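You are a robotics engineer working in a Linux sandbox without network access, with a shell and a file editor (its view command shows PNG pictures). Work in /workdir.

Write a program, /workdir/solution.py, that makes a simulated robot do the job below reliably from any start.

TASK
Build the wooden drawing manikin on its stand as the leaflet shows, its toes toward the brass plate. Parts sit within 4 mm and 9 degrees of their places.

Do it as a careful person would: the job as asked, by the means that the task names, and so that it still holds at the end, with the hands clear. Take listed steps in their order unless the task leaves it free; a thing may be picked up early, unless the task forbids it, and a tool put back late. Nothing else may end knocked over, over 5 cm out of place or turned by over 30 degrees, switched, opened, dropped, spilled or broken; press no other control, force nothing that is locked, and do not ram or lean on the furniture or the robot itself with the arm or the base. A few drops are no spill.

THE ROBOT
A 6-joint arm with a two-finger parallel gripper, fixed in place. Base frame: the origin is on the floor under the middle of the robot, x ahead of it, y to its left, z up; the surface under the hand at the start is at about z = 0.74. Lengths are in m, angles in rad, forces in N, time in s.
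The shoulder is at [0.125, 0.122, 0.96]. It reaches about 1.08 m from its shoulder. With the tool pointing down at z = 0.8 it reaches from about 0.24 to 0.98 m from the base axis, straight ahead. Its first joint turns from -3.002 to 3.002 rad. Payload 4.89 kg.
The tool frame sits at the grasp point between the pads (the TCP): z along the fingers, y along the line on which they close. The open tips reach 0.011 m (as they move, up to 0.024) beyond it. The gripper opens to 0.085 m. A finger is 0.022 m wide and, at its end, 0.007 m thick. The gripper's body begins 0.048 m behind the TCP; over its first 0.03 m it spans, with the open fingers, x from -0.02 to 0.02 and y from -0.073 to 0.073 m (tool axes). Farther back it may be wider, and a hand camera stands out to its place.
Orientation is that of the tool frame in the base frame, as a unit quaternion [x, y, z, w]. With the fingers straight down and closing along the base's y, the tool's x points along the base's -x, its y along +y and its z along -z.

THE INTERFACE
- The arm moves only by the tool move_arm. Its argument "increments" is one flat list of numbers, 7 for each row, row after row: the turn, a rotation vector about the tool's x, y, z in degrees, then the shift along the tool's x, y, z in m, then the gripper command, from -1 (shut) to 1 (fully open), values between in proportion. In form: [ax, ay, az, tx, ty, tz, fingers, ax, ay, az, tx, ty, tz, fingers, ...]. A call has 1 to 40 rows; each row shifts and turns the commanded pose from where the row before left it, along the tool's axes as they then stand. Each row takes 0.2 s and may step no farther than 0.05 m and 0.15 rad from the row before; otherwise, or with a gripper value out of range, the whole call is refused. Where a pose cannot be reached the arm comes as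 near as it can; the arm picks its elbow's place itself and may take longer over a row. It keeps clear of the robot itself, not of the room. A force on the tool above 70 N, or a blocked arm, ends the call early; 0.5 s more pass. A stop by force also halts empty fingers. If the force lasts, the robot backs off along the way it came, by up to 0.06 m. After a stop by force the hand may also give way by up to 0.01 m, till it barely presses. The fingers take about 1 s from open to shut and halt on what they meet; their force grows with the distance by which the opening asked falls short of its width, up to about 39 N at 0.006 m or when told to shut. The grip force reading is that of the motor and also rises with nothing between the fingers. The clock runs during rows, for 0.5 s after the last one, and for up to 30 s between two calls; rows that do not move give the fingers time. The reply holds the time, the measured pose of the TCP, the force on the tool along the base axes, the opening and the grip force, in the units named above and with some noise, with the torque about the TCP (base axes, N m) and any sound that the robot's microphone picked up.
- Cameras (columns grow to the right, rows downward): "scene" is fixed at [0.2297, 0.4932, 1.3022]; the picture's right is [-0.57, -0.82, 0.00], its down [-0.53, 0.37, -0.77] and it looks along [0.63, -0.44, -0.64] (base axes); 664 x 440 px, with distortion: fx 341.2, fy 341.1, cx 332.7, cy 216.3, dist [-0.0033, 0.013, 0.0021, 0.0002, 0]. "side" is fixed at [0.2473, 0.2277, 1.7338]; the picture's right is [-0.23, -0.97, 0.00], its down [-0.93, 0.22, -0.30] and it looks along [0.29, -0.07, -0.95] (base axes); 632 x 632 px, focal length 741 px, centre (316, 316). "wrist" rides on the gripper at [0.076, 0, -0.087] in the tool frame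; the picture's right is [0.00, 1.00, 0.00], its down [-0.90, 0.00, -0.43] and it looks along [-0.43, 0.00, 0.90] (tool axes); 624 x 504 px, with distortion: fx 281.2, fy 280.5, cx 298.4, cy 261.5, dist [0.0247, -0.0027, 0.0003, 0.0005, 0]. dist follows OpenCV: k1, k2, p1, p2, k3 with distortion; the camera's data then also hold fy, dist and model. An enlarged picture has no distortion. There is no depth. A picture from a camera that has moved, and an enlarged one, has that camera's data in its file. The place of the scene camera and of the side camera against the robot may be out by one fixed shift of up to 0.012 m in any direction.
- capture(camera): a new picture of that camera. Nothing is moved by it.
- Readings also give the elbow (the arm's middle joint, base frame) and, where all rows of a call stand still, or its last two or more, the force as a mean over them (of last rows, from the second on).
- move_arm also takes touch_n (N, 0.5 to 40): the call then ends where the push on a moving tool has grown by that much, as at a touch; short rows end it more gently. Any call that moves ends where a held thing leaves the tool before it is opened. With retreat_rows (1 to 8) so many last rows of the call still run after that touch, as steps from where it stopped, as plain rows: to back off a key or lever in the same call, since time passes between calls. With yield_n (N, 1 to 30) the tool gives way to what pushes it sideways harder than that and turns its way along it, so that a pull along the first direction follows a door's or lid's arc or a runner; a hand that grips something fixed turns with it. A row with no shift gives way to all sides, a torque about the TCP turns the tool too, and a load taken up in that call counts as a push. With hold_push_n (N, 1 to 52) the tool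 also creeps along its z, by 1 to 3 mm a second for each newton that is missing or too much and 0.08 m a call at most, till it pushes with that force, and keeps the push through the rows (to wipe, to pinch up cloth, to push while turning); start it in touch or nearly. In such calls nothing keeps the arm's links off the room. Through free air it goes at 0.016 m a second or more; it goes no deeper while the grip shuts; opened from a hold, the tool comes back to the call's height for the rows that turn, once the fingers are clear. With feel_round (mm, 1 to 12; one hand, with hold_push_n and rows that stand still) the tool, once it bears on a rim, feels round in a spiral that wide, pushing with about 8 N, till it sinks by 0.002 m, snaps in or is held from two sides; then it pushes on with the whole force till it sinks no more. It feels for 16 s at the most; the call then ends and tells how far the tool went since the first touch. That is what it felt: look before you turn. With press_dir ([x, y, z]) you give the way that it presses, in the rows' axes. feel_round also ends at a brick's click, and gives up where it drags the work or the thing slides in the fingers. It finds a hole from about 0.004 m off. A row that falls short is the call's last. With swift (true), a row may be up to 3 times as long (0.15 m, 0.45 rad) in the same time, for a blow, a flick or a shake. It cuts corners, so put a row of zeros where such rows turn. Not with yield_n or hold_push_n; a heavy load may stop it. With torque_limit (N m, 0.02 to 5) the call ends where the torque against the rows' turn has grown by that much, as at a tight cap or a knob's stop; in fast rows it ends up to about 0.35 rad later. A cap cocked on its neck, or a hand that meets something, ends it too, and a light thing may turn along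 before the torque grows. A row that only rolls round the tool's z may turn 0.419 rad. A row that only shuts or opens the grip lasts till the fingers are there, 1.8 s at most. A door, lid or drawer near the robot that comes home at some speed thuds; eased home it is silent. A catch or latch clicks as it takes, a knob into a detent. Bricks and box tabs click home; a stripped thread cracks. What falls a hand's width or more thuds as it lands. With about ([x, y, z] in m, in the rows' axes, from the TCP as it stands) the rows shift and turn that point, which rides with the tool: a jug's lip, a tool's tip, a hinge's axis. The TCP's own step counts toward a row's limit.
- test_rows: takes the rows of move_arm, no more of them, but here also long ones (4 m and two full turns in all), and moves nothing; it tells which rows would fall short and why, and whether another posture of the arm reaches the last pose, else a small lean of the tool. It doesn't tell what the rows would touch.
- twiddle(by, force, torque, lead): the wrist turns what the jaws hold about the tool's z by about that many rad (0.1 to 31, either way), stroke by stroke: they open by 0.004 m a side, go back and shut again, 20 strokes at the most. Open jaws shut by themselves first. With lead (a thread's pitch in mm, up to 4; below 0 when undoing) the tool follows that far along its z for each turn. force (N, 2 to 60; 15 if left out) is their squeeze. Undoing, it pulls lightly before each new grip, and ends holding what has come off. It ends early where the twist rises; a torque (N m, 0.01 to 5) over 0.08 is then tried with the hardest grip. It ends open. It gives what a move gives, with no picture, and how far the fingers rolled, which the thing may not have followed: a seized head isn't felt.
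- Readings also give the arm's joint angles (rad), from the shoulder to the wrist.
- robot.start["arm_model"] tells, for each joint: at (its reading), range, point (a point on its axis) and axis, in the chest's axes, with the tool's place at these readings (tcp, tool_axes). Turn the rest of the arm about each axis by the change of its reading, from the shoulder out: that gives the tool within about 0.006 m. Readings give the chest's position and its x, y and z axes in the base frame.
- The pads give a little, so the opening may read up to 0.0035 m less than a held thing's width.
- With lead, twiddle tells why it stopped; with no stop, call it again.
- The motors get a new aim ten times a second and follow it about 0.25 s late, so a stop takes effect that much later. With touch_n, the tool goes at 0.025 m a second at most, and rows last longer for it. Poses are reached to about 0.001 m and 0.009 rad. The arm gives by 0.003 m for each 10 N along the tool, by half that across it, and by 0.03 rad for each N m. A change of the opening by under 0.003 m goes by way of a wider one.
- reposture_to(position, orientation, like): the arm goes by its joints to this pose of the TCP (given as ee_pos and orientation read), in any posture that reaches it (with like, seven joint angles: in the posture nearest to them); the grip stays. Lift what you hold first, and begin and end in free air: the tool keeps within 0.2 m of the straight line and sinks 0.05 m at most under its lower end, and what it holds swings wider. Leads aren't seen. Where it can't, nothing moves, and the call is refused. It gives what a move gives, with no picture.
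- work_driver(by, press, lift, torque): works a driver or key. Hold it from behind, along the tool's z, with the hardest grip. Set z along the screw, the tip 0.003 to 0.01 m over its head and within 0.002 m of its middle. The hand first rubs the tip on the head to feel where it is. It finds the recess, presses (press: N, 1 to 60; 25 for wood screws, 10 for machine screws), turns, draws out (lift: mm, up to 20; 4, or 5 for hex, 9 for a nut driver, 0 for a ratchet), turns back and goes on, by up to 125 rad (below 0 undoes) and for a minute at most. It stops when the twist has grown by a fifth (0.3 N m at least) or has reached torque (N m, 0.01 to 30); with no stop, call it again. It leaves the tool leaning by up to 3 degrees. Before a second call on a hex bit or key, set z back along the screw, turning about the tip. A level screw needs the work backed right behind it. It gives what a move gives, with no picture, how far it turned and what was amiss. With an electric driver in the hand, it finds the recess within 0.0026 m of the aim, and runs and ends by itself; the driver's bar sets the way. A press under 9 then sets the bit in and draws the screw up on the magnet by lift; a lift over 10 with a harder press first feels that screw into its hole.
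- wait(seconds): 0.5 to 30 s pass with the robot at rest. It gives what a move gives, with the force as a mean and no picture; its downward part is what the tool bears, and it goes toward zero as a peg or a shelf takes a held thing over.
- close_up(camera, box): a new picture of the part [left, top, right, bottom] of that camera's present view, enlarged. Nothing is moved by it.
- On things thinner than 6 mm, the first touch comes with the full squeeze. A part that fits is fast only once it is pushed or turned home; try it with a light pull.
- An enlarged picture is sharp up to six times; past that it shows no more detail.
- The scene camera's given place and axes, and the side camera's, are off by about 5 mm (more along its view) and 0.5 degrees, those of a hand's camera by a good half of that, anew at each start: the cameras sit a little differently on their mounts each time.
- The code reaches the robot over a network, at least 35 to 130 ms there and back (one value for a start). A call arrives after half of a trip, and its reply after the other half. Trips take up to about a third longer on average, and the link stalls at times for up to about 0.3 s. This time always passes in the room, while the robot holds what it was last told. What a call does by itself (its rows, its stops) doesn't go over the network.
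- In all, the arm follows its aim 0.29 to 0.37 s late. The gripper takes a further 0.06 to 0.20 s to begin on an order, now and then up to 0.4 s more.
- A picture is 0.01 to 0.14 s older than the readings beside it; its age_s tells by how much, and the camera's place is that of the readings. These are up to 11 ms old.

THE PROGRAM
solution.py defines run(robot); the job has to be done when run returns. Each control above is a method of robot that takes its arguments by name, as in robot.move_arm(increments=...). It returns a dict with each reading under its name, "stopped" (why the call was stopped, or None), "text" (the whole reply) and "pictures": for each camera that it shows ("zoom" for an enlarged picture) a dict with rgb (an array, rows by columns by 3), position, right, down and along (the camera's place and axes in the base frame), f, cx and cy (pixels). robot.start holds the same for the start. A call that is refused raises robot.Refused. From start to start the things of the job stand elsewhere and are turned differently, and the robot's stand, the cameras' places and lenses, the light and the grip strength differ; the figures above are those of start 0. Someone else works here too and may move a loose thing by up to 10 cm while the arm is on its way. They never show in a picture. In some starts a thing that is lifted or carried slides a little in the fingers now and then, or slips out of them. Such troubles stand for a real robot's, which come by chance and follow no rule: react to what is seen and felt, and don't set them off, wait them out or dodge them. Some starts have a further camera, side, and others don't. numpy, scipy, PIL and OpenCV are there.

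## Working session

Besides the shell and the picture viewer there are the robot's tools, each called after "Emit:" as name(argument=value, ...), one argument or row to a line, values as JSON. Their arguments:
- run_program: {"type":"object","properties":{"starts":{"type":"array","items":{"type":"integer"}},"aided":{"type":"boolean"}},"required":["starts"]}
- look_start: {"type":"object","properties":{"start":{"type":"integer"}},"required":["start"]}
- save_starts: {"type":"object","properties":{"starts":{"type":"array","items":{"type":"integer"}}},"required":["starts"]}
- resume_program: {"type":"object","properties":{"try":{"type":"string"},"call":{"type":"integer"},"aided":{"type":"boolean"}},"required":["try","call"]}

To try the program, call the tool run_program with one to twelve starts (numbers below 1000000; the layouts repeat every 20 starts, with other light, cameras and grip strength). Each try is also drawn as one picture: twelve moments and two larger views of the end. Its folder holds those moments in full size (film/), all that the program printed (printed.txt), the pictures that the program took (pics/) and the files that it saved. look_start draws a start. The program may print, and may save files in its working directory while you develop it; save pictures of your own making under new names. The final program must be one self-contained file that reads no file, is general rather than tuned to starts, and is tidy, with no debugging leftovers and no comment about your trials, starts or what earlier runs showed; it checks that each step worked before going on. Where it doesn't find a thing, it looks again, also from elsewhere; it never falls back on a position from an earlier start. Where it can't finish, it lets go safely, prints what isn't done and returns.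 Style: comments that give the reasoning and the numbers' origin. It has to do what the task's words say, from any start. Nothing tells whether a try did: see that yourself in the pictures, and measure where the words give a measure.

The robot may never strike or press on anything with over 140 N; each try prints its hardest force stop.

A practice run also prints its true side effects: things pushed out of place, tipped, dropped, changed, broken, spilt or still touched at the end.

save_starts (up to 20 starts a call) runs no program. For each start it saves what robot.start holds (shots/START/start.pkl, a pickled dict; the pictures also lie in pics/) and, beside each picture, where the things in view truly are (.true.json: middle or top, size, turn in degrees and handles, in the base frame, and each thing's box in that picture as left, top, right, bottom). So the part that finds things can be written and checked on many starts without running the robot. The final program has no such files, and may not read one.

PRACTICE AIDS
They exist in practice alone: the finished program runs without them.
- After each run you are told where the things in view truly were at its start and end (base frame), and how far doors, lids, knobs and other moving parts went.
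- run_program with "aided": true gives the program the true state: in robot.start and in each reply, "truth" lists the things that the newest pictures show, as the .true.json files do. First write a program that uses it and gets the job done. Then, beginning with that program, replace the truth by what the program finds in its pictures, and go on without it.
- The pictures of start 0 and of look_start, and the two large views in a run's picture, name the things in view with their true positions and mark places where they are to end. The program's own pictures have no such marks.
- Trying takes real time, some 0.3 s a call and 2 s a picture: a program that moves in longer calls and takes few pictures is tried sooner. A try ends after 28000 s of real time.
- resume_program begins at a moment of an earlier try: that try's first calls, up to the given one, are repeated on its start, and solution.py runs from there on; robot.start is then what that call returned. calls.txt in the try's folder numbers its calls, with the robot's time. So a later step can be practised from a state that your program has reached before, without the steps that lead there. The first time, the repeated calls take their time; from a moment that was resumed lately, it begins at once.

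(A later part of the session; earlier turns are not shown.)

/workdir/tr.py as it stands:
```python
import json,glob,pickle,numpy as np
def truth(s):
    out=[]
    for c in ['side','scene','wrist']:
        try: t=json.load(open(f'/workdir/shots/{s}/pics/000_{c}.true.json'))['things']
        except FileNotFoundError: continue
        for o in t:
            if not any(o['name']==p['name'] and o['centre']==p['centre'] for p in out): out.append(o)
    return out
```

```bash
cd /workdir; cat src/h_look.py
```

```text
# ---------------------------------------------------------------- looking round

SURVEY_HEIGHT = 1130   # of the TCP: the fingertips then pass 100 mm over the leaflet, the tallest thing on the table
KIT = ["foot", "shin", "thigh", "upper arm", "forearm"] * 2 + ["pelvis", "waist ball", "chest", "head"]


def bearing_of(point):
    return np.degrees(np.arctan2(point[1], point[0]))


class Lookout:
    """Moves the hand's camera about and keeps the room's record of where things are."""

    def __init__(self, robot):
        self.arm = Arm(robot)
        self.room = Room(self.arm.kin)
        self.load = None
        self.missing = list(KIT)   # the kinds of the parts whose place is not known

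    @property
    def loose(self):
        return [thing for thing in self.room.things if thing.kind in KIT and thing not in self.room.built
                and not (self.load and thing is self.load.thing)]

    def forget(self, thing):
        self.room.things.remove(thing)
        self.missing.append(thing.kind)

    # ------------------------------------------------------------ pictures

    def way_to(self, goal, opening=None):
        """The best way to goal that the robot itself agrees to, as Room.routes gives them; or None."""
        arm, room = self.arm, self.room
        ways = room.carries(arm.aim, goal, self.load) if self.load else room.routes(arm.aim, goal, (arm.gap, opening or arm.gap))
        return next((way for way in itertools.islice(ways, 6) if arm.allows(way[0] + way[1])), None)

    def view_from(self, point, choices, ray=(0, 0, 1)):
        """Go to the first free place of choices (distance, azimuth, tilt) that has point on that ray of the camera."""
        arm, room = self.arm, self.room
        for distance, azimuth, tilt in choices:
            turn = pointing(azimuth, tilt)
            goal = shift(*point - moved(turn @ arm.mount, unit(ray) * distance)) @ turn
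            lower = shift(0, 0, -20) @ goal
            if room.keeps_off(lower, arm.gap) and room.passable(lower, arm.gap, self.load) \
                    and room.clearance(goal, arm.gap, self.load) > 25 and (way := self.way_to(goal)):
                arm.travel(way[0] + way[1])
                return True
        return False

    def zoom(self, points):
        """A picture that these points just fill, enlarged at most the six times that stay sharp."""
        lens = self.arm.lens
        size = np.array(lens["rgb"].shape[1::-1])
        local = moved(inverse(self.arm.pose @ self.arm.mount), points)
        at = lens["f"] * local[:, :2] / np.maximum(local[:, 2:], 10) + [lens["cx"], lens["cy"]]
        low, high = np.clip(at.min(0), 0, size), np.clip(at.max(0), 0, size)
        half = size / 2 * np.clip(((high - low + 24) / size).max(), 1 / 6, 1)
        middle = np.clip((low + high) / 2, half, size - half)
        return self.arm.picture(tuple(np.round(np.r_[middle - half, middle + half])))

    def tiles(self):
        """The upper three fifths of the picture, which the fingers leave free, in two halves that overlap."""
        height, width = self.arm.lens["rgb"].shape[:2]
        return [self.arm.picture((left * width, 0, (left + 0.6) * width, 0.6 * height)) for left in (0, 0.4)]

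    def fit(self, things, views, freedom, doubt, pivot=None, **more):
        if self.load and self.load.thing not in things:
            self.load.thing.pose = views[0].tool @ self.load.grip
        others = [thing for thing in self.room.things if thing not in things]
        pivot = upright(things[0].pose[:3, 3], 0) if pivot is None else pivot
        return Fit(things, others, views, self.arm.mount, pivot, freedom, doubt, **more)

    def refit(self, thing, views, doubt):
        """Fit a part that lies loose. One on its side may have rolled or may lean on something."""
        tipping = (0.05, 0, 0) if lean_of(thing.pose) < 5 else (0.3, 4, 4)
        return self.fit([thing], views, (doubt, doubt, *tipping, 6), doubt,
                        upright(moved(thing.pose, thing.shape.mass_centre), 0))

    # ------------------------------------------------------------ the stand and what stands round it

    def sweep(self):
        """Pictures from high up across what lies ahead of the robot; if more are asked for, to the sides too."""
        arm = self.arm
        arm.go(shift(0, 0, SURVEY_HEIGHT - arm.aim[2, 3]) @ arm.aim, 40)
        ahead = [(15, 180, 0), (15, 180, 35), (-17, 180, 35), (-17, 180, 0), (-50, 180, 0), (-50, 180, 35)]
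        aside = [(-45, 130, 15), (-30, 180, -15), (-15, 130, 20), (-15, 230, 20), (0, 180, -15), (15, 230, 15)]
        for stops in (ahead[::1 if bearing_of(arm.aim[:3, 3]) > -17 else -1], aside):
            views = []
            for bearing, azimuth, tilt in stops:
                way = arm.kin.swing(arm.aim, about("z", bearing) @ shift(540, 0, SURVEY_HEIGHT) @ pointing(azimuth, tilt), 45)
                if way:
                    arm.travel(way)
                    views.append(arm.picture())
            yield views

    def find_scene(self):
        """The stand, the leaflet and, if it shows, the rack: roughly, but enough to keep clear of them."""
        arm, room, views = self.arm, self.room, []
        for more in self.sweep():
            views += more
            middle = spot_stand(views, arm.mount, room.table)
            if middle is None:
                continue
            foot = np.r_[middle[:2], room.table]
            leaflet, width = spot_leaflet(views, arm.mount, foot)
            if width < 340:   # its print is 380 mm wide, so a part of it was out of the pictures
                facing = bearing_of(foot if leaflet is None else moved(leaflet, (0, 75, 0)))
                for turn in (-10, 10):
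                    way = arm.kin.swing(arm.aim, about("z", facing + turn) @ shift(540, 0, SURVEY_HEIGHT)
                                        @ pointing(180 - 1.5 * turn, 35), 45)
                    if way and abs(facing + 17) < 50:
                        arm.travel(way)
                        views.append(arm.picture())
                leaflet, width = spot_leaflet(views, arm.mount, foot)
            if leaflet is not None:
                break
        else:
            raise Hopeless("the stand and its leaflet are not to be seen")
        arm.cast = table_colour(views, arm.mount, foot)
        views = [view.without(arm.cast) for view in views]
        room.stand, room.leaflet = Thing("stand", stand_pose(views, arm.mount, middle, room.table)), Thing("leaflet", leaflet)
        room.things += [room.stand, room.leaflet]
        self.room.built = [room.stand]
        self.note_rack(views)

    def note_rack(self, views):
        """Put the rack on record if it shows. If it has been shifted, so have the parts on it."""
        room = self.room
        poses = [pose for view in views if (pose := spot_rack(view, view.tool @ self.arm.mount, room.table)) is not None]
        if not poses or room.rack and apart(poses[0], room.rack.pose)[0] < 15:
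            return
        for thing in self.loose if room.rack else []:
            if self.ground_at(thing.middle) == room.table + 12:
                self.forget(thing)
        if room.rack:
            room.things.remove(room.rack)
        room.rack = Thing("rack", poses[0])
        room.things.append(room.rack)

    def view_stand(self):
        """Pictures of the stand from all round: steep and flat in turn, and high and low in the picture."""
        stand, views = self.room.stand, []
        for turn, tilt, row in ((60, 25, 0), (120, -10, 0.15), (180, 45, -0.4), (240, -10, 0), (300, 35, -0.3)):
            choices = [(distance, bearing_of(stand.middle) + turn, lean)
                       for distance in range(240, 500, 30) for lean in (tilt, tilt - 15)]
            if self.view_from(moved(stand.pose, (0, 0, 40)), choices, (0, -0.35 if self.load else row, 1)):
                views += [self.zoom(moved(stand.pose, stand.shape.pieces[0].points)), self.arm.picture()]
        return views

    def move_built(self, change):
        for thing in self.room.built:
            thing.pose = change @ thing.pose

    def respot_stand(self, views):
        """Put the stand's rough pose on record, if it shows in these views."""
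        arm, room = self.arm, self.room
        middle = spot_stand(views, arm.mount, room.table)
        if middle is not None:
            self.move_built(stand_pose(views, arm.mount, middle, room.table) @ inverse(room.stand.pose))
        return middle is not None

    def measure_stand(self, calibrate=False):
        """The stand's exact pose from all round. With calibrate, also the table's height and the camera's true mount."""
        arm, room = self.arm, self.room
        for turn in (180, 130, 230, 180):
            choices = [(distance, bearing_of(room.stand.middle) + turn, 15) for distance in (560, 520, 480)]
            if self.view_from(room.stand.pose[:3, 3], choices, (0, -0.35, 1)):
                self.respot_stand([arm.picture()])
            views = self.view_stand()
            if len(views) < 6 or not self.respot_stand(views):
                continue
            fit = self.fit(room.built, views, (6, 6, 1 if calibrate else 0.01, 0, 0, 6), 8,
                           mount_freedom=(4, 0.4) if calibrate else (0, 0))
            # If the stand was shifted between two views, some of them disagree with the rest.
            if fit.match > 0.6 and fit.worst > 0.45:
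                self.move_built(fit.change)
                arm.mount, room.table = fit.mount, room.stand.pose[2, 3]
                return
        raise Hopeless("the stand is not to be found")

    def stand_has_moved(self):
        """Whether the stand is no longer where it was, by what shows of it from here. If so, find it again."""
        room = self.room
        fit = self.fit(room.built, [self.arm.picture()], (3, 3, 0.05, 0, 0, 2), 3)
        distance, angle = apart(room.stand.pose, fit.change @ room.stand.pose)
        # One slanting view of a part of it may be off by 5 mm or 2 degrees.
        if fit.points < 40 or fit.match > 0.45 and distance < 5.5 and angle < 3.5:
            return False
        self.measure_stand()
        return True

    # ------------------------------------------------------------ loose parts

    def spots(self):
        """Places that cover the strip of table before the leaflet; a scan takes in about 600 x 350 mm."""
        room = self.room
        x = moved(inverse(room.leaflet.pose), room.stand.middle)[0]
        return [moved(room.leaflet.pose, (x + along, -out, 0)) for out, alongs in
                ((220, (-250, 20, 290)), (360, (250, -30, -300)), (80, (-350, -50, 250)), (250, (480, -550)))
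                for along in alongs]

    def look_down_on(self, spot, turn=0):
        """From about 450 mm over the spot, with the spot amid the free part of the picture."""
        facing = yaw_of(self.room.leaflet.pose) - 90 + turn
        choices = [(distance, azimuth, tilt) for tilt in (0, 12, 25) for distance in (480, 430)
                   for azimuth in (facing, bearing_of(spot) + 180 + turn)]
        return self.view_from(np.r_[spot[:2], self.room.table], choices, (0, -0.35, 1))

    def patches(self, view):
        """The patches of wood that nothing known accounts for, as (mask, place, area); and what is accounted for."""
        room, camera = self.room, view.tool @ self.arm.mount
        known = [(piece, pose) for piece, pose in posed(room.things) if piece.colour != "blue"
                 and piece is not room.stand.shape.pieces[0]]
        zoom = view.f / (camera[2, 3] - room.table)
        margin = cv2.getStructuringElement(cv2.MORPH_ELLIPSE, (int(2 * zoom) * 2 + 1,) * 2)
        covered = cv2.dilate(silhouette(view, camera, known) | hidden(view, camera, []), margin)
        stand = cv2.dilate(silhouette(view, camera, posed([room.stand])), margin, iterations=2)
        found = []
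        wood = wood_mask(view, zoom, stand) & ~covered
        for contour in cv2.findContours(wood, cv2.RETR_EXTERNAL, cv2.CHAIN_APPROX_NONE)[0]:
            if contour.min() > 1 and np.all(contour.max(0) < view.size - 2) and cv2.contourArea(contour) > 40:
                mask = cv2.drawContours(np.zeros_like(covered), [contour], -1, 1, cv2.FILLED) & ~covered
                place = on_plane(view, camera, centroid(mask), room.table + 25)
                x, y, z = moved(inverse(camera), place)
                found.append((mask, place, cv2.countNonZero(mask) * (z / view.f) ** 2 * z / np.linalg.norm((x, y, z))))
        # From a forearm seen end on, 15 mm across, to the chest seen flat; and not behind the leaflet's foot.
        return [patch for patch in found if 110 < patch[2] < 5000
                and moved(inverse(room.leaflet.pose), patch[1])[1] < 200], covered

    def ground_at(self, place):
        """The height of what a part at this place lies on: rack, stand or table."""
        room = self.room
        if np.all(abs(moved(inverse(room.rack.pose), place)[:2]) < (90, 60)):
            return room.table + 12
        return room.table + 20 * (np.linalg.norm((place - moved(room.stand.pose, (0, -6, 0)))[:2]) < 68)

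    def identify(self, view, place):
        """If a missing part fits the patch at this place, seen in view and then from one side, put it on record."""
        room, camera = self.room, view.tool @ self.arm.mount
        found, covered = self.patches(view)
        found = [patch for patch in found if np.linalg.norm(patch[1] - place) < 20]
        if not found:
            return
        patch, place, _ = max(found, key=lambda patch: patch[2])
        ground = self.ground_at(place)
        things = guesses(view, camera, patch, covered, sorted(set(self.missing)), ground)
        if not things:
            return
        # From above alone, a foot or a pelvis on its head looks like one that is upright, a thigh like the ball.
        place = np.r_[place[:2], ground + 20]
        views = [view] + self.side_view(place, unit(camera[:3, 3] - place))
        best, part = 2.2, None   # outline, edges and the other view must agree by about three quarters
        for thing in things:
            fit = self.refit(thing, views, 3)
            thing.pose = fit.change @ thing.pose
            score = overlap(view, camera, thing, patch, covered) + fit.match + 0.05 * (lean_of(thing.pose) < 5) \
                + presence(views[-1], views[-1].tool @ self.arm.mount, thing, room.things)
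            if score > best:
                best, part = score, thing
        if part:
            if part.kind == "forearm" and ground == room.table + 12 and lean_of(part.pose) < 5:
                # Its hand shows its turn only roughly, but it is packed square to the rack.
                part.pose = upright(part.pose[:3, 3], yaw_of(room.rack.pose))
            self.missing.remove(part.kind)
            room.things.append(part)

    def side_view(self, place, seen_from):
        """A list of one picture of this place, slanting by 30 degrees from another side than before; or of none."""
        room, now = self.room, yaw_of(self.arm.aim @ about("x", 180))

        def awkwardness(azimuth):
            way = moved(about("z", azimuth) @ about("y", 30), (0, 0, 1))
            blocked = first_hit(posed(room.things), place + 280 * way, CUBE * 10 - 280 * way)
            in_front = sum(posed(room.things)[i][0].colour in ("steel", "wood", "paper") for i in blocked if i >= 0)
            return abs(wrapped(azimuth - now)) + 300 * (way @ seen_from > 0.92) + 50 * in_front

        azimuths = sorted(now + np.arange(0, 360, 30), key=awkwardness)
        choices = [(distance, azimuth, 18) for some in (azimuths[:6], azimuths) for distance in (280, 360, 440) for azimuth in some]
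        return [self.zoom(place + CUBE * (50, 50, 35))] if self.view_from(place, choices, (0, -0.25, 1)) else []

    def scan(self, spot, turn=0):
        """Look down on a spot: strike off the parts that are no longer there, and identify what is new."""
        if not self.look_down_on(spot, turn):
            return
        if self.arm.gap < OPEN - 5:
            self.arm.fingers(OPEN)
        room, views = self.room, self.tiles()
        self.note_rack(views)
        if room.rack and np.linalg.norm(room.rack.middle - spot) < 150:
            fit = self.fit([room.rack], views, (6, 6, 0.01, 0, 0, 3), 10)
            room.rack.pose = fit.change @ room.rack.pose if fit.match > 0.6 else room.rack.pose
        for view in views:
            for thing in self.loose:
                if presence(view, view.tool @ self.arm.mount, thing, room.things) < 0.5:
                    self.forget(thing)
        places = []
        for view in views if room.rack and self.missing else []:
            for _, place, _ in self.patches(view)[0]:
                if np.linalg.norm((place - spot)[:2]) < 330 and all(np.linalg.norm(place - p) > 15 for p in places):
                    places.append(place)
        for view, place in [(self.zoom(place + CUBE * (55, 55, 25)), place) for place in places]:
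            self.identify(view, place)

    def search(self, near=None):
        """Find the missing parts: first near a place, then all over, then all over from other sides."""
        room = self.room
        for spot in self.spots():
            if not room.rack:
                self.scan(spot)
        if not room.rack:
            raise Hopeless("the rack is not to be seen")
        if near is None:
            stops = [(room.rack.middle, 0)] + [(spot, 0) for spot in self.spots()[1:]]
        else:
            stops = [(near, 0), (near + (60, 0, 0), 70)] \
                + [(spot, 0) for spot in sorted(self.spots(), key=lambda spot: np.linalg.norm(spot - near))]
        for round_stops in (stops, [(spot + (40, 40, 0), -60) for spot in self.spots()[:9]], stops):
            for spot, turn in round_stops:
                self.scan(spot, turn)
                if not self.missing:
                    return
            not_found = ", ".join(self.missing)
            # One part that was taken for another keeps that other from being found, so begin afresh.
            for thing in self.loose if round_stops is not stops else []:
                self.forget(thing)
        raise Hopeless("not to be found: " + not_found)
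```

```bash
cd /workdir; cat src/i_job.py; cat dev/dbg.py dev/exp1.py dev/lg.sh
```

```text
# ---------------------------------------------------------------- the job

class Seat:
    """A part's place in the frame of the stand, or of the part in the seat parent.

    plunge is how far above that place the socket meets its peg, pin or rod.
    """

    def __init__(self, kind, x, z, plunge, yaw=0, parent=None):
        self.kind, self.plunge, self.parent = kind, plunge, parent
        self.pose = upright((x, 0, z), yaw)
        self.part = None


def seats():
    """In the leaflet's order. Each height is the one below plus that part's own; the rod ends at 233, the pins at 50."""
    legs = [Seat(kind, x, z, plunge) for kind, z, plunge in (("foot", 20, 30), ("shin", 40, 10), ("thigh", 98, 10))
            for x in (-16, 16)]
    chest = Seat("chest", 0, 204, 29)
    trunk = [Seat("pelvis", 0, 158, 75), Seat("waist ball", 0, 186, 47), chest, Seat("head", 0, 261.15, 10)]
    # The chest has some play on the rod and each arm on its shoulder, so these go by what carries them.
    arms = [Seat("upper arm", x, 34.07, 10, yaw, chest) for x, yaw in ((-42, 180), (42, 0))]
    return legs + trunk + arms + [Seat("forearm", 52, 14.57, 10, 0, arm) for arm in arms]


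SLACK = 9.0   # the fingers open this much wider than a part to go round it or to let it go
# A chamfer catches 1.6 mm of error. The camera is least sure along its own view, so that is tried first.
PROBES = [(0, 0), (1.6, 0), (-1.6, 0), (0, 1.5), (0, -1.5), (3, 0), (-3, 0),
          (1.6, 1.6), (-1.6, 1.6), (1.6, -1.6), (-1.6, -1.6)]


class Job(Lookout):
    def __init__(self, robot):
        super().__init__(robot)
        self.seats = seats()
        self.misses = []        # poses of the tool at which a grip has failed
        self.lost_near = None   # where a part was last missed

    def place_of(self, seat):
        return (seat.parent.part if seat.parent else self.room.stand).pose @ seat.pose

    def ends_of(self, seat):
        return [self.place_of(seat) @ about("z", yaw) for yaw in ALIKE[seat.kind]]

    def free_spots(self, room_needed):
        """Places on the table with that much room round them, in among the things and so well inside its edges."""
        room = self.room
        spots = [a.middle * t + b.middle * (1 - t) for a, b in itertools.combinations(room.things, 2)
                 for t in (0.2, 0.35, 0.5, 0.65, 0.8)]
        cloud = np.vstack([moved(thing.pose, thing.shape.cloud[::5])[:, :2] for thing in room.things
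                           if not (self.load and thing is self.load.thing)])
        free = []
        for spot in sorted(spots, key=lambda spot: np.linalg.norm((spot - room.stand.middle)[:2])):
            if np.linalg.norm(cloud - spot[:2], axis=1).min() > room_needed \
                    and all(np.linalg.norm(other[:2] - spot[:2]) > 50 for other in free):
                free.append(np.r_[spot[:2], room.table])
        return free

    # ------------------------------------------------------------ choosing

    def room_cost(self, tool, width, thing):
        """The cost of having the open hand at tool, round thing; infinite where it can't be."""
        above = self.room.kin.joints(shift(0, 0, 70) @ tool)
        if above is None or lean_of(tool @ about("x", 180)) > 56:
            return np.inf
        # Near the end of its range the last joint would leave no room for correcting the turn.
        return crowding(self.room.clearance(tool, width + SLACK, but=thing, going_up=True)) \
            + 20 * max(0, abs(above[5]) - 2.6)

    def best_grip(self, thing, ends):
        """The best (cost, grip, end) for taking thing to one of the poses in ends, or None."""
        joints, known, best = self.room.kin.joints, {}, None

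        def cost_at(tool, width):
            key = (np.round(tool, 2) + 0.0).tobytes()
            if key not in known:
                known[key] = self.room_cost(tool, width, thing)
            return known[key]

        for grip in sorted(grips(thing), key=lambda grip: grip.cost):
            if best and grip.cost >= best[0]:
                break
            start = thing.pose @ grip.tool
            cost = grip.cost + cost_at(start, grip.width) \
                + 60 * sum(np.all(np.less(apart(start, miss), (12, 25))) for miss in self.misses)
            if cost == np.inf or (best and cost >= best[0]):
                continue
            for end in ends:
                total = cost + cost_at(end @ grip.tool, grip.width)
                if total < np.inf:
                    total += np.abs(joints(end @ grip.tool) - joints(start)).max()
                    if best is None or total < best[0]:
                        best = total, grip, end
        return best

    def best_end(self, ends):
        """The one of ends to which the part, as it lies in the fingers, is best taken; or None."""
        load, joints = self.load, self.room.kin.joints
        costs = [self.room_cost(end @ inverse(load.grip), load.gap, load.thing) for end in ends]
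        costs = [cost + 3 * np.abs(joints(end @ inverse(load.grip)) - joints(self.arm.aim)).max()
                 if cost < np.inf else cost for cost, end in zip(costs, ends)]
        return ends[np.argmin(costs)] if min(costs, default=np.inf) < np.inf else None

    def resting_places(self, kind, rest, count=4):
        """Poses in which a part may be set down on the table."""
        return [upright(spot, yaw) @ rest for spot in self.free_spots(SHAPES[kind].radius + 25)[:count]
                for yaw in range(0, 360, 30)]

    def halfway(self, thing, seat):
        """For a part that no grip takes to its seat: a (cost, grip, end) that sets it down where one does."""
        for rest in sorted(rests(thing.kind), key=lean_of):
            places = self.resting_places(thing.kind, rest)
            if lean_of(rest) < 5:
                last = [grip for grip in sorted(grips(Thing(thing.kind, rest)), key=lambda grip: grip.cost)[:200]
                        if self.room_cost(self.place_of(seat) @ grip.tool, grip.width, thing) < 30][:4]
                places = [place for place in places
                          if any(self.room_cost(place @ grip.tool, grip.width, thing) < 10 for grip in last)]
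            plan = self.best_grip(thing, places)
            if plan:
                return plan
        return None

    # ------------------------------------------------------------ picking and carrying

    def load_has_slid(self):
        """Whether the part has slid in the fingers since the last look. If so, put its new grip on record."""
        arm, load = self.arm, self.load
        if arm.gap < load.gap - 6:
            raise Trouble(f"the {load.thing.kind} is no longer held")
        view = self.zoom((moved(arm.pose @ load.grip, load.thing.shape.corners[::3])[:, None] + CUBE * 5).reshape(-1, 3))
        motion = load.likeness.slide(view) if load.likeness else np.eye(4)
        if motion is not None:
            load.grip = motion @ load.grip
            load.likeness = Likeness(view, arm.mount, load.thing.shape, load.grip)
        load.thing.pose = arm.pose @ load.grip
        return motion is not None

    def reach(self, goal_now, opening=None):
        """Go to the pose that goal_now() gives. It is asked anew if the stand is shifted or the load slides."""
        arm, room = self.arm, self.room

        def changed():
            slid = self.load and self.load_has_slid()
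            return not room.keeps_off(goal, arm.gap, self.load) and self.stand_has_moved() or slid

        for _ in range(8):
            goal = goal_now()
            if self.load and np.all(np.less(apart(arm.aim, goal), (30, 25))):
                arm.go(goal, 6)
            else:
                way = room.route(arm.aim, goal, (arm.gap, opening or arm.gap), self.load)
                if way is None:
                    raise Trouble("there is no clear way")
                arm.follow(way[0])
                if opening:
                    arm.fingers(opening)
                if way[1] and changed():
                    continue
                if way[1]:
                    arm.follow(way[1][2:])
            if not self.load or not changed():
                return
        raise Trouble("things keep moving")

    def over(self, thing, grip):
        """The pose straight above a grip from which the camera sees the part between the open fingers."""
        tool = thing.pose @ grip.tool
        top = max(thing.corners[:, 2].max() + 15, self.room.table + CARRY_HEIGHT)
        return shift(0, 0, top - hand_bottom(tool, grip.width)) @ tool

    def pick(self, thing, grip, lift):
        """Take hold of a part and lift it slowly, which draws it off its peg if it stands on one."""
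        arm = self.arm
        self.reach(lambda: self.over(thing, grip), grip.width + SLACK)
        fit = self.refit(thing, [self.zoom(thing.corners)], 3)
        if fit.match < 0.55:
            raise Lost(thing, "is not where it was")
        thing.pose = fit.change @ thing.pose
        above, tool = self.over(thing, grip), thing.pose @ grip.tool
        arm.go(above)
        blocked = arm.feel(tool, 6)
        if not blocked:
            arm.fingers(0)
        if blocked or abs(arm.gap - grip.width) > 3:
            self.misses.append(tool)
            arm.fingers(grip.width + SLACK)
            arm.go(above, 10)
            raise Lost(thing, "was not caught between the fingers")
        # The pads centre the part between them and turn it square; along them it stays where it stood.
        x, _, z = (inverse(arm.pose) @ tool)[:3, 3]
        self.load = Load(thing, shift(x, 0, z) @ inverse(grip.tool), arm.gap)
        self.load_has_slid()
        arm.go(shift(0, 0, lift) @ arm.aim, 4)

    # ------------------------------------------------------------ setting down

    def let_go(self, end):
        arm, load = self.arm, self.load
        arm.fingers(load.gap + SLACK)
        self.load, load.thing.pose = None, end
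        # Straight up, till the fingertips are past the part and the camera sees all of it.
        arm.go(shift(0, 0, max(35, load.thing.corners[:, 2].max() + 6 - hand_bottom(arm.aim, arm.gap))) @ arm.aim, 9)

    def set_down(self, end):
        """Put the part on the table, in the pose end."""
        arm, load = self.arm, self.load
        self.reach(lambda: shift(0, 0, 25) @ end @ inverse(load.grip))
        tool = end @ inverse(load.grip)
        arm.feel(shift(0, 0, -6) @ tool, 3, 2)
        self.let_go(shift(*(arm.pose[:3, 3] - tool[:3, 3]) * (1, 1, 0)) @ end)
        fit = self.refit(load.thing, [self.zoom(load.thing.corners)], 3)
        if fit.match < 0.55:
            raise Lost(load.thing, "did not stay where it was set down")
        load.thing.pose = fit.change @ load.thing.pose

    def put_aside(self):
        """Put the part on the table in the most upright way that its grip allows; else just as it hangs."""
        thing = self.load.thing
        for rest in sorted(rests(thing.kind), key=lean_of):
            end = self.best_end(self.resting_places(thing.kind, rest, 6))
            if end is not None:
                return self.set_down(end)
        lowest = min(thing.corners[:, 2].min(), hand_bottom(self.arm.pose, self.arm.gap) - TIP_CLEARANCE)
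        self.set_down(shift(*(self.free_spots(30)[0] - (*thing.middle[:2], lowest))) @ thing.pose)

    def unload(self, seat):
        """Get the hand empty after a mishap."""
        arm, load = self.arm, self.load
        arm.rest()
        thing = load.thing
        thing.pose = arm.pose @ load.grip
        end = min(self.ends_of(seat), key=lambda end: apart(end, thing.pose)[1])
        over_seat = np.linalg.norm((thing.pose - end)[:2, 3]) < 10
        if arm.gap > load.gap - 6:
            if over_seat:
                arm.feel(shift(0, 0, max(1, end[2, 3] + seat.plunge + 15 - thing.pose[2, 3])) @ arm.aim, 15)
            self.put_aside()
        elif over_seat:   # it may have fallen home
            self.let_go(end)
            self.check_seat(seat, thing)
        else:
            self.let_go(thing.pose)
            raise Lost(thing, "slipped out of the fingers")

    # ------------------------------------------------------------ fitting a part

    def insert(self, end, plunge, probes):
        """Lower the part onto its seat, giving way to what the chamfers tell. Tells whether it got there."""
        arm, grip = self.arm, self.load.grip
        entry = shift(0, 0, plunge + 2.5) @ end @ inverse(grip)
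        along, across = unit(entry[:3, 0] * [1, 1, 0]), unit(entry[:3, 1] * [1, 1, 0])

        def height():
            return (arm.pose @ grip)[2, 3] - end[2, 3]

        for a, b in probes:
            arm.feel(shift(*along * a + across * b) @ entry, 6)
            push = 3.5
            for _ in range(10):
                arm.feel(shift(0, 0, end[2, 3] - (arm.aim @ grip)[2, 3] - 3) @ arm.aim, push, 2)
                if height() < 1.5:
                    return True
                arm.rest()
                sideways = arm.force * [1, 1, 0]
                if np.linalg.norm(sideways) > 0.7 + 0.15 * abs(arm.force[2]):
                    # The arm gives 0.15 mm for each newton; a little more gets it off the chamfer.
                    arm.send([shift(*unit(sideways) * min(0.35 + 0.15 * np.linalg.norm(sideways), 1)) @ arm.aim])
                elif push < 7:
                    push = 7
                else:
                    break
            if height() < 3.5:   # so far on, it drops home when let go
                return True
            arm.go(shift(0, 0, entry[2, 3] - arm.aim[2, 3]) @ arm.aim, 4)
        return False

    def place(self, seat):
        """Take the part in the fingers to its seat, and let go of it there."""
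        end = None

        def hover():
            """The pose for the last look. A leg passes the rod by under 2 mm, so it keeps 8 mm farther off."""
            nonlocal end
            end = self.best_end(self.ends_of(seat))
            if end is None:
                raise Trouble(f"the {seat.kind} has slid too far in the fingers")
            out = (end[:3, 3] - self.room.stand.pose[:3, 3]) * (1, 1, 0) / 2 * (seat.parent is None)
            return shift(*out + (0, 0, seat.plunge + 15)) @ end @ inverse(self.load.grip)

        for probes in (PROBES[:1], PROBES[:3], PROBES[3:]):
            self.reach(hover)
            if self.insert(end, seat.plunge, probes):
                # On its way in, it may have turned the chest or the arm that carries it.
                aside = (self.arm.pose @ self.load.grip - end)[:3, 3] * (1, 1, 0) * (seat.parent is not None)
                return self.let_go(shift(*aside) @ end)
        raise Trouble(f"the {seat.kind} does not go on")

    def view_built(self, things, turns):
        """Pictures of parts on the stand from the side, turned by these angles from the robot's direction."""
        points, views = np.vstack([thing.corners for thing in things]), []
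        for turn in turns:
            choices = [(distance, bearing_of(self.room.stand.middle) + 180 + turn + more, tilt)
                       for more in (0, 20, -20) for distance in range(280, 500, 40) for tilt in (35, 20)]
            if self.view_from((points.min(0) + points.max(0)) / 2, choices, (0, -0.2, 1)):
                views.append(self.zoom(np.vstack([points + 8, points - 8])))
        return views

    def is_home(self, seat, thing, views):
        """Whether the views show the part on its seat; and the pose in which they show it, if any."""
        play = 2 if seat.parent else 0.5
        fit = self.fit([thing], views, (play, play, 3, 1, 1, 3), 3, thing.pose)
        if fit.points < 25 or fit.match < 0.5:
            return False, None
        found = fit.change @ thing.pose
        off = (found - thing.pose)[:3, 3]
        return np.hypot(*off[:2]) < 2 + 2 * play and abs(off[2]) < 2.5 and lean_of(found) < 5, found

    def check_seat(self, seat, thing):
        """See that the part just let go is home: from where the hand is, and in doubt from two sides."""
        home, found = self.is_home(seat, thing, [self.zoom(thing.corners)])
        if not home:
            views, end = self.view_built([thing], (-45, 45)), thing.pose
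            # One that has stuck sits on the top of its peg, or on the way down.
            for height in (0, seat.plunge, 5, 10):
                thing.pose = shift(0, 0, height) @ end
                home, found = self.is_home(seat, thing, views)
                if found is not None:
                    home = home and height == 0
                    break
        if found is None:
            raise Lost(thing, "did not stay on")
        if not home:
            thing.pose = found
            raise Trouble(f"the {thing.kind} is not home")
        seat.part = thing
        self.room.built.append(thing)

    def measure_arms(self):
        """From above: how the chest is turned on the rod, and where that and their own play have put the arms."""
        chest = next(seat for seat in self.seats if seat.kind == "chest")
        now = yaw_of(self.arm.aim @ about("x", 180))
        choices = [(distance, now + turn, 0) for distance in (220, 260, 320) for turn in (0, 45, -45, 90, -90, 135, -135, 180)]
        if not self.view_from(chest.part.middle, choices, (0, -0.42, 1)):
            return
        view = self.zoom(moved(chest.part.pose, CUBE * (112, 20, 0) + (0, 0, 40)))
        for seat in self.seats:
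            if seat.part and seat.kind in ("chest", "upper arm"):
                parts = [other.part for other in self.seats if other.part
                         and (other is seat or other.parent is seat and seat is not chest)]
                play = 0.3 if seat is chest else 2
                fit = self.fit(parts, [view], (play, play, 0.1, 0.1, 0.1, 3), 4, seat.part.pose)
                for part in parts if fit.match > 0.5 else []:
                    part.pose = fit.change @ part.pose

    # ------------------------------------------------------------ the whole of it

    def step(self, seat):
        """Get one part onto the seat, or at least to where it can be taken there."""
        if self.load:
            return self.unload(seat)
        if self.missing:
            self.search(self.lost_near)
        if seat.parent:
            self.measure_arms()
        parts = [thing for thing in self.loose if thing.kind == seat.kind]
        stuck = [thing for thing in parts if np.linalg.norm((thing.pose - self.place_of(seat))[:2, 3]) < 10]
        plans = [(plan, thing) for thing in stuck or parts if (plan := self.best_grip(thing, self.ends_of(seat)))]
        direct = bool(plans)
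        plans = plans or [(plan, thing) for thing in stuck or parts if (plan := self.halfway(thing, seat))]
        if not plans:
            raise Lost(parts[0], "can't be gripped as it seems to lie")
        (_, grip, end), thing = min(plans, key=lambda plan: plan[0][0])
        self.pick(thing, grip, max(16, self.place_of(seat)[2, 3] + seat.plunge + 15 - thing.pose[2, 3]) if stuck else 16)
        if direct:
            self.place(seat)
            self.check_seat(seat, thing)
        else:
            self.set_down(end)

    def fill(self, seat):
        for _ in range(12):
            try:
                self.step(seat)
            except Trouble as trouble:
                print(f"Trying again: {trouble}.")
                if isinstance(trouble, Lost):
                    self.lost_near = trouble.thing.middle
                    self.forget(trouble.thing)
            if seat.part:
                return
        raise Hopeless(f"the {seat.kind} would not go on")

    def inspect(self):
        """Look the whole manikin over from two sides. Gives the seats whose parts are not on them."""
        self.measure_arms()
        views = self.view_built(self.room.built[1:], (-40, 40))
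        return [seat for seat in self.seats if not self.is_home(seat, seat.part, views)[0]]

    def build(self):
        self.find_scene()
        self.measure_stand(calibrate=True)
        for seat in self.seats:
            self.fill(seat)
        print("amiss", [seat.kind for seat in self.inspect()])
import pickle,time,sys,traceback
np.set_printoptions(precision=2,suppress=True,linewidth=200)
LOG=open('log.txt','w',buffering=1); T0=time.time(); NP=[0]; NC=[0]; TRUE={}; LASTV=[None]; RECN=[0,None]
def log(*a): print(f'[{time.time()-T0:.0f} #{NC[0]}]',*a,file=LOG)
def rec(d):
    if RECN[1] is None or RECN[1].tell()>3e7: RECN[0]+=1; RECN[1]=open(f'fits{RECN[0]}.pkl','wb')
    pickle.dump(d,RECN[1]); RECN[1].flush()
def overlay(view,mount,things,others=(),scale=1):
    im=view.rgb[...,::-1].copy()
    at=outline(view,view.tool@mount,posed(things),posed(others),4)[1]
    for u in at: cv2.circle(im,(int(round(u[0])),int(round(u[1]))),1,(255,0,0),-1)
    return im
def save(name,im):
    NP[0]+=1; cv2.imwrite(f'ov_{NP[0]:03d}_{name.replace(" ","_")}.jpg',im,[1,80])
def d6(T): return np.r_[T[:3,3],np.degrees(rotvec(T))]
def packv(v): return dict(rgb=cv2.imencode('.jpg',v.rgb,[1,97,cv2.IMWRITE_JPEG_SAMPLING_FACTOR,cv2.IMWRITE_JPEG_SAMPLING_FACTOR_444])[1],f=v.f,cx=v.centre[0]+.5,cy=v.centre[1]+.5,tool=v.tool,gap=v.gap)
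_fit=Lookout.fit; PEND=[]
def terr(self,t):
    """true middle less mine"""
    tr=getattr(self.arm.robot,'truth_',None)
    if not tr: return []
    c=[np.array(o['centre'])*1000-t.middle for o in tr if t.kind in o['name'] and 'centre' in o]
    return ['T',np.round(min(c,key=np.linalg.norm),1)] if c else ['T?']
def flush():
    if not PEND: return
    P=PEND[:]; PEND.clear(); self,who,f,th,oth,views,freedom,doubt,k,mount=max(P,key=lambda p:p[2].match*min(1,p[2].points/60))
    now=[Thing(a,f.change@b) for a,b in th]; others=[Thing(*o) for o in oth]
    save(who+'_'+th[0][0],overlay(views[-1 if who=='identify' else 0],f.mount,now,others))
    log(f'fit{NP[0]}',who,th[0][0],d6(inverse(f.pivot)@f.change@f.pivot),'match %.2f'%f.match,*(['worst %.2f'%f.worst] if len(views)>1 else []),f.points,*([] if who=='stand_has_moved' else terr(self,now[0])),*([d6(inverse(mount)@f.mount)] if k.get('mount_freedom') else []),*(['of',np.array([p[2].match for p in P])[:12]] if len(P)>1 else []))
    rec(dict(n=NP[0],who=who,things=th,others=oth,views=[packv(v) for v in views],mount=mount,pivot=f.pivot,freedom=freedom,doubt=doubt,k=k))
def fit_dbg(self,things,views,freedom,doubt,pivot=None,**k):
    fr=sys._getframe(1); fr=fr.f_back if fr.f_code.co_name=='refit' else fr; who=fr.f_code.co_name
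    if PEND and (PEND[0][5][0] is not views[0] or PEND[0][1]!=who): flush()
    f=_fit(self,things,views,freedom,doubt,pivot,**k)
    PEND.append((self,who,f,[(t.kind,t.pose) for t in things],[(t.kind,t.pose) for t in self.room.things if t not in things],views,freedom,doubt,k,self.arm.mount))
    if who not in('identify',): flush()
    return f
Lookout.fit=fit_dbg
KNOWN={'stopped','text','time_s','ee_pos','orientation','force','ft_torque','finger_gap','finger_force','joint angles','elbow','chest position','chest axes','pictures','truth','mean force',"joints allow a turn about the tool's z of"}
class Spy:
    def __init__(s,r): s.r=r; s.start=r.start; s.Refused=r.Refused; s.job=None; s.end=None; s.truth_=None
    def __getattr__(s,n):
        def call(**k):
            flush(); r=getattr(s.r,n)(**k); NC[0]+=1; s.last=r
            if r.get('truth'): s.truth_=r['truth']
            odd={a[:60]:str(b)[:80] for a,b in r.items() if a not in KNOWN and not a.startswith('stopped in row')}
            if 'ee_pos' in r:
                who=sys._getframe(1); names=[]
                while who and len(names)<5: names.append(who.f_code.co_name); who=who.f_back
                j=s.job; P=frame(Rotation.from_quat(r['orientation']).as_matrix(),np.array(r['ee_pos'])*1000)
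                stop=r['stopped'] and ('TOUCH' if 'as much as' in r['stopped'] else 'STOP '+r['stopped'][:200])
                if 'insert' in names and s.end is not None and j.load:
                    Rz=s.job.room.stand.pose[:3,:3]
                    log('      ',names[1],Rz.T@((P@j.load.grip)[:3,3]-s.end[:3,3]),'F',Rz.T@r.get('mean force',r['force']),stop or '',odd or '')
                elif stop or odd or names[1]=='fingers': log('      ' if not(stop or odd) else '  !',*names[1:4],'gap',round(r['finger_gap']*1000,1),'F',r['force'],'z',r['ee_pos'][2],stop or '',odd or '')
            return r
        return call
_init=Lookout.__init__
def init_dbg(self,robot):
    spy=Spy(robot); _init(self,spy); spy.job=self; JOB[0]=self
Lookout.__init__=init_dbg
def wrap(cls,name,before=None,after=None):
    f=getattr(cls,name)
    def g(self,*a,**k):
        if before: before(self,*a,**k)
        try: r=f(self,*a,**k)
        except (Trouble,Hopeless) as e:
            flush()
            if not getattr(e,'logged',0): log('TROUBLE in',name,':',e); e.logged=1
            raise
        flush()
        if after: after(self,r,*a,**k)
        return r
    g.__code__=g.__code__.replace(co_name='_'); setattr(cls,name,g)
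def state(self): return dict(things=[(t.kind,t.pose) for t in self.room.things],mount=self.arm.mount,cast=self.arm.cast,table=self.room.table,seats=[self.room.things.index(s.part) if s.part else None for s in self.seats],missing=self.missing,call=NC[0])
STATES=[]
def b_step(s,seat):
    STATES.append(state(s)); pickle.dump(STATES,open('states.pkl','wb')); log('=====',seat.kind)
def b_ins(s,end,*a): s.arm.robot.end=end; s.n0=NC[0]
wrap(Job,'insert',b_ins,lambda s,r,end,*a:log('insert ->',r,'calls',NC[0]-s.n0,s.room.stand.pose[:3,:3].T@((s.arm.pose@s.load.grip)[:3,3]-end[:3,3])))
wrap(Job,'step',b_step)
wrap(Job,'pick',lambda s,t,g,*a:log('pick',t.kind,np.round(t.middle),'lean',round(lean_of(t.pose)),'grip cost',round(g.cost),'w',g.width,'pitch',round(lean_of(g.tool@about('x',180))),'site in tool',moved(inverse(g.tool),t.shape.mass_centre)))
_slide=Likeness.slide; _lk=Likeness.__init__; JOB=[None]
def lk(self,view,mount,shape,grip): _lk(self,view,mount,shape,grip); self.view=view; self.grip=grip
Likeness.__init__=lk
def slide(self,view):
    m=_slide(self,view); j=JOB[0]; t=j.load.thing; t.pose=view.tool@j.load.grip; e0=terr(j,t)
    if m is not None: t.pose=view.tool@m@j.load.grip
    im=view.rgb[...,::-1].copy()
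    for u in view.pixels(moved(inverse(self.mount)@(np.eye(4) if m is None else m),self.points)): cv2.circle(im,(int(u[0]),int(u[1])),1,(255,0,0),-1)
    save('slide_'+t.kind,im); sc=self.agreement(view,sharp_edges(view),0.4,np.array([np.eye(4),np.eye(4) if m is None else m]))
    log(f'fit{NP[0]}','held' if m is None else 'SLID',t.kind,sc,'gap %.1f'%view.gap,*e0,*([] if m is None else ['by',t.middle-moved(view.tool@j.load.grip,t.shape.middle),'swing %.1f'%d6(m)[4],*terr(j,t)]))
    rec(dict(n=NP[0],who='slide',things=[(t.kind,view.tool@self.grip)],others=[],views=[packv(self.view),packv(view)],mount=self.mount,grip=self.grip,err=e0))
    return m
Likeness.slide=slide
def b_id(s,*a): s.n1=len(s.room.things)
wrap(Lookout,'identify',b_id,lambda s,r,v,p:log('identify',np.round(p[:2]),'->',*((s.room.things[-1].kind,np.round(s.room.things[-1].middle,1),round(yaw_of(s.room.things[-1].pose)),'lean',round(lean_of(s.room.things[-1].pose))) if len(s.room.things)>s.n1 else ['none'])))
wrap(Lookout,'scan',lambda s,spot,turn=0:log('scan',np.round(spot[:2]),turn,'missing',len(s.missing)))
wrap(Lookout,'forget',lambda s,t:log('FORGET',t.kind,np.round(t.middle)))
wrap(Lookout,'find_scene',None,lambda s,r:log('scene stand',s.room.stand.middle,round(yaw_of(s.room.stand.pose)),'leaflet',moved(s.room.leaflet.pose,(0,97,0))[:2],round(yaw_of(s.room.leaflet.pose)),'rack',s.room.rack and s.room.rack.middle,'cast',s.arm.cast))
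wrap(Lookout,'measure_stand',lambda s,**k:log('MEASURE STAND'),lambda s,r,**k:log('stand',s.room.stand.middle,round(yaw_of(s.room.stand.pose),1),'table',round(s.room.table,2)))
wrap(Job,'set_down',lambda s,e:log('SET DOWN',np.round(e[:3,3]),round(lean_of(e))))
wrap(Job,'unload',lambda s,seat:log('UNLOAD gap',round(s.arm.gap,1),np.round(s.arm.pose[:3,3])))
wrap(Job,'measure_arms',None,lambda s,r:log('arms',*[f"{t.kind} {np.round(moved(inverse(s.room.stand.pose),t.pose[:3,3])[:2],1)} {wrapped(yaw_of(t.pose)-yaw_of(s.room.stand.pose),180):.1f}" for t in s.room.built if t.kind in('chest','upper arm','forearm')]))
wrap(Job,'inspect',lambda s:log('===== inspect'),lambda s,r:log('amiss',[q.kind for q in r]))
def run(robot):
    try: Job(robot).build()
    except (Trouble,Hopeless) as e: print('trouble',e)
#!/bin/bash
# usage: lg.sh RUN [from-line-regex] ; coarse log
grep -v "^\[[0-9]* #[0-9]*\]        " $1/log.txt | sed -n "/${2:-.}/,\$p" | sed 's/  */ /g; s/\[ /[/g' | cut -c1-${3:-170}
```

```bash
cd /workdir; cat dev/env.py dev/dry.py dev/truthy.py dev/sub.py dev/ov.py; ls shots | head -50; ls runs/013_start3 | head -30; ls runs/013_start3/film
```

```text
import glob,pickle,time,sys
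sys.path.insert(0,'/workdir')
for f in sorted(glob.glob('/workdir/src/[a-y]_*.py')): exec(compile(open(f).read(),f,'exec'))
from sheet import sheet
np.set_printoptions(precision=2,suppress=True,linewidth=170)
def overlay(view,mount,things,others=(),scale=1):
    im=view.rgb[...,::-1].copy()
    if scale!=1: im=cv2.resize(im,None,fx=scale,fy=scale,interpolation=cv2.INTER_CUBIC)
    at=outline(view,view.tool@mount,posed(things),posed(others),4)[1]
    for u in (at+.5)*scale-.5: cv2.circle(im,(int(round(u[0])),int(round(u[1]))),1,(255,0,0),-1)
    return im
def d6(T): return np.r_[T[:3,3],np.degrees(rotvec(T))]
def unpack(v): return View(dict(v,rgb=cv2.imdecode(v['rgb'],1)),v['tool'],v['gap'])
def records(d):
    import io; out={}; f=io.BytesIO(b"".join(open(p,"rb").read() for p in sorted(glob.glob(d+"/fits*.pkl"))))
    while True:
        try: r=pickle.load(f)
        except Exception: break
        r['views']=[unpack(v) for v in r['views']]; r['things']=[Thing(*t) for t in r['things']]; r['others']=[Thing(*t) for t in r['others']]; out[r['n']]=r
    return out
exec(open('/workdir/dev/env.py').read()); exec(open('/workdir/dev/truthy.py').read())
from tr import truth
for s in map(int,sys.argv[1:]):
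    class R: start=pickle.load(open(f'/workdir/shots/{s}/start.pkl','rb'))
    j=Job(R); room=j.room; arm=j.arm; t0=time.time()
    room.things=[t for t in things_of(truth(s))]
    room.stand,room.rack=[next(t for t in room.things if t.kind==k) for k in('stand','rack')]
    if not any(t.kind=='leaflet' for t in room.things):
        a=unit((room.rack.middle-room.stand.middle)*(1,1,0)); b=bearing_of(a)+180+20
        room.things.append(Thing('leaflet',upright(room.stand.pose[:3,3],b)@shift(200,260,0)))
    room.leaflet=min([t for t in room.things if t.kind=='leaflet'],key=lambda t:np.linalg.norm(t.middle-room.stand.middle))
    room.built=[room.stand]; j.missing=[]
    rows=[0]; hi=[]
    def follow(p):
        rows[0]+=len(p)+4.5; arm.aim=arm.pose=p[-1]
        if j.load: hi.append(max(q[2,3] for q in p)-740)
    arm.follow=follow; arm.picture=lambda box=None:np.linalg.norm((arm.pose@arm.mount)[:3,3]-room.stand.pose[:3,3]); j.load_has_slid=lambda:False; j.stand_has_moved=lambda:False
    def fingers(o): arm.gap=o
    arm.fingers=fingers
    arm.aim=arm.pose=about('z',15)@shift(540,0,1130)@pointing(180,0)
    out=[s,np.round(j.view_stand()[::2]).astype(int)]
    out.append(''.join('.x'[not j.look_down_on(p,t)] for t in (0,-60) for p in j.spots()))
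    bad=[]
    for t in j.loose:
        j.look_down_on(t.middle)
        if not j.side_view(np.r_[t.middle[:2],760],np.array([0,0,1.])): bad.append('side '+t.kind)
    r0=rows[0]
    for seat in j.seats:
        for _ in range(3):
            try:
                if seat.parent:
                    j.fit=lambda *a,**k:type('F',(),dict(match=0)); a0=arm.aim; j.measure_arms()
                    if arm.aim is a0: bad.append('arms')
                parts=[t for t in j.loose if t.kind==seat.kind]
                plans=[(p,t) for t in parts if (p:=j.best_grip(t,j.ends_of(seat)))]; direct=bool(plans)
                plans=plans or [(p,t) for t in parts if (p:=j.halfway(t,seat))]
                if not plans: bad.append('NOPLAN '+seat.kind); t=parts[0]; t.pose=j.place_of(seat); seat.part=t; room.built.append(t); break
                (c,g,end),t=min(plans,key=lambda p:p[0][0])
                if c>90: bad.append(f'{t.kind} cost {c:.0f}')
                j.reach(lambda:j.over(t,g),g.width+SLACK)
                arm.aim=arm.pose=shift(0,0,16)@t.pose@g.tool; arm.gap=g.width; j.load=Load(t,inverse(g.tool),g.width)
                if direct:
                    j.insert=lambda e,*a:setattr(arm,'aim',e@inverse(j.load.grip)) or setattr(arm,'pose',arm.aim) or True
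                    j.place(seat); seat.part=t; room.built.append(t); break
                bad.append('half '+t.kind)
                j.reach(lambda:shift(0,0,25)@end@g.tool); arm.aim=arm.pose=end@g.tool; j.let_go(end)
            except Trouble as e:
                bad.append(f'{seat.kind}: {e}'); j.load=None; t.pose=j.place_of(seat); seat.part=t; room.built.append(t); arm.aim=arm.pose=about('z',15)@shift(540,0,1130)@pointing(180,0); break
    print(*out,bad,'views',len(j.view_built(room.built[1:],(-40,40))),'move s',round(r0*.2),round((rows[0]-r0)*.2),'carry top',round(np.median(hi)),round(max(hi)),'cpu',round(time.time()-t0),flush=True)
def thing_of(o):
    kind={'peg board':'rack'}.get(o['name'],o['name'].replace('manikin ',''))
    if kind not in SHAPES: return None
    m=SHAPES[kind].middle; c=np.array(o['centre'])*1000
    T=upright(c,o['yaw'])@shift(*-m); T[2,3]=o['foot_top_z'][0]*1000
    if kind=="leaflet": T=upright((*c[:2],740),o["yaw"])@shift(0,-97,0)
    return Thing(kind,T)
def things_of(tr):
    out=[t for t in map(thing_of,tr) if t]
    if not any(t.kind=='rack' for t in out):
        tall=[t for t in out if t.kind in('shin','thigh','forearm') and 750<t.pose[2,3]<754]
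        if len(tall)==6: out.append(Thing('rack',upright((*np.mean([t.pose[:2,3] for t in tall],0),740),yaw_of(tall[0].pose))))
    return out
def sub(path,a,b,n=1):
    s=open(path).read(); assert a in s,(path,a); open(path,'w').write(s.replace(a,b,n))
def between(path,a,b,new):
    s=open(path).read(); i=s.index(a); k=s.index(b,i) if b else len(s); open(path,'w').write(s[:i]+new+s[k:])
import sys,glob,cv2,os
sys.path.insert(0,'/workdir')
from sheet import sheet
d=sys.argv[1]; fs=sorted(glob.glob(d+'/ov_*.jpg'))
sel=sys.argv[2] if len(sys.argv)>2 else ''
if sel and sel[0].isdigit():
    idx=[]
    for p in sel.split(','):
        a=p.split('-'); idx+=range(int(a[0]),int(a[-1])+1)
    fs=[f for f in fs if int(os.path.basename(f).split('_')[1]) in idx]
elif sel: fs=[f for f in fs if any(s in f for s in sel.split(','))]
cols=int(sys.argv[3]) if len(sys.argv)>3 else 4
sheet([cv2.imread(f) for f in fs],'/workdir/pics/a.png',cols,min(624,1600//cols),[os.path.basename(f)[3:-4] for f in fs])
0
1
10
11
12
13
14
15
16
17
18
19
2
3
4
5
6
7
8
9
calls.txt
film
film.png
fits1.pkl
log.txt
ov_001_measure_stand_stand.jpg
ov_002_scan_rack.jpg
ov_003_identify_pelvis.jpg
ov_004_identify_chest.jpg
ov_005_identify_shin.jpg
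ov_006_identify_thigh.jpg
ov_007_identify_forearm.jpg
ov_008_identify_thigh.jpg
ov_009_identify_forearm.jpg
ov_010_identify_shin.jpg
ov_011_identify_foot.jpg
ov_012_identify_foot.jpg
ov_013_identify_waist_ball.jpg
ov_014_identify_head.jpg
ov_015_identify_upper_arm.jpg
ov_016_identify_upper_arm.jpg
ov_017_pick_foot.jpg
ov_018_slide_foot.jpg
ov_019_stand_has_moved_stand.jpg
ov_020_slide_foot.jpg
ov_021_stand_has_moved_stand.jpg
ov_022_is_home_foot.jpg
ov_023_pick_foot.jpg
ov_024_slide_foot.jpg
ov_025_stand_has_moved_stand.jpg
00_0s.png
01_17s.png
02_39s.png
03_54s.png
04_78s.png
05_102s.png
06_122s.png
07_157s.png
08_189s.png
09_213s.png
10_251s.png
11_281s.png
```

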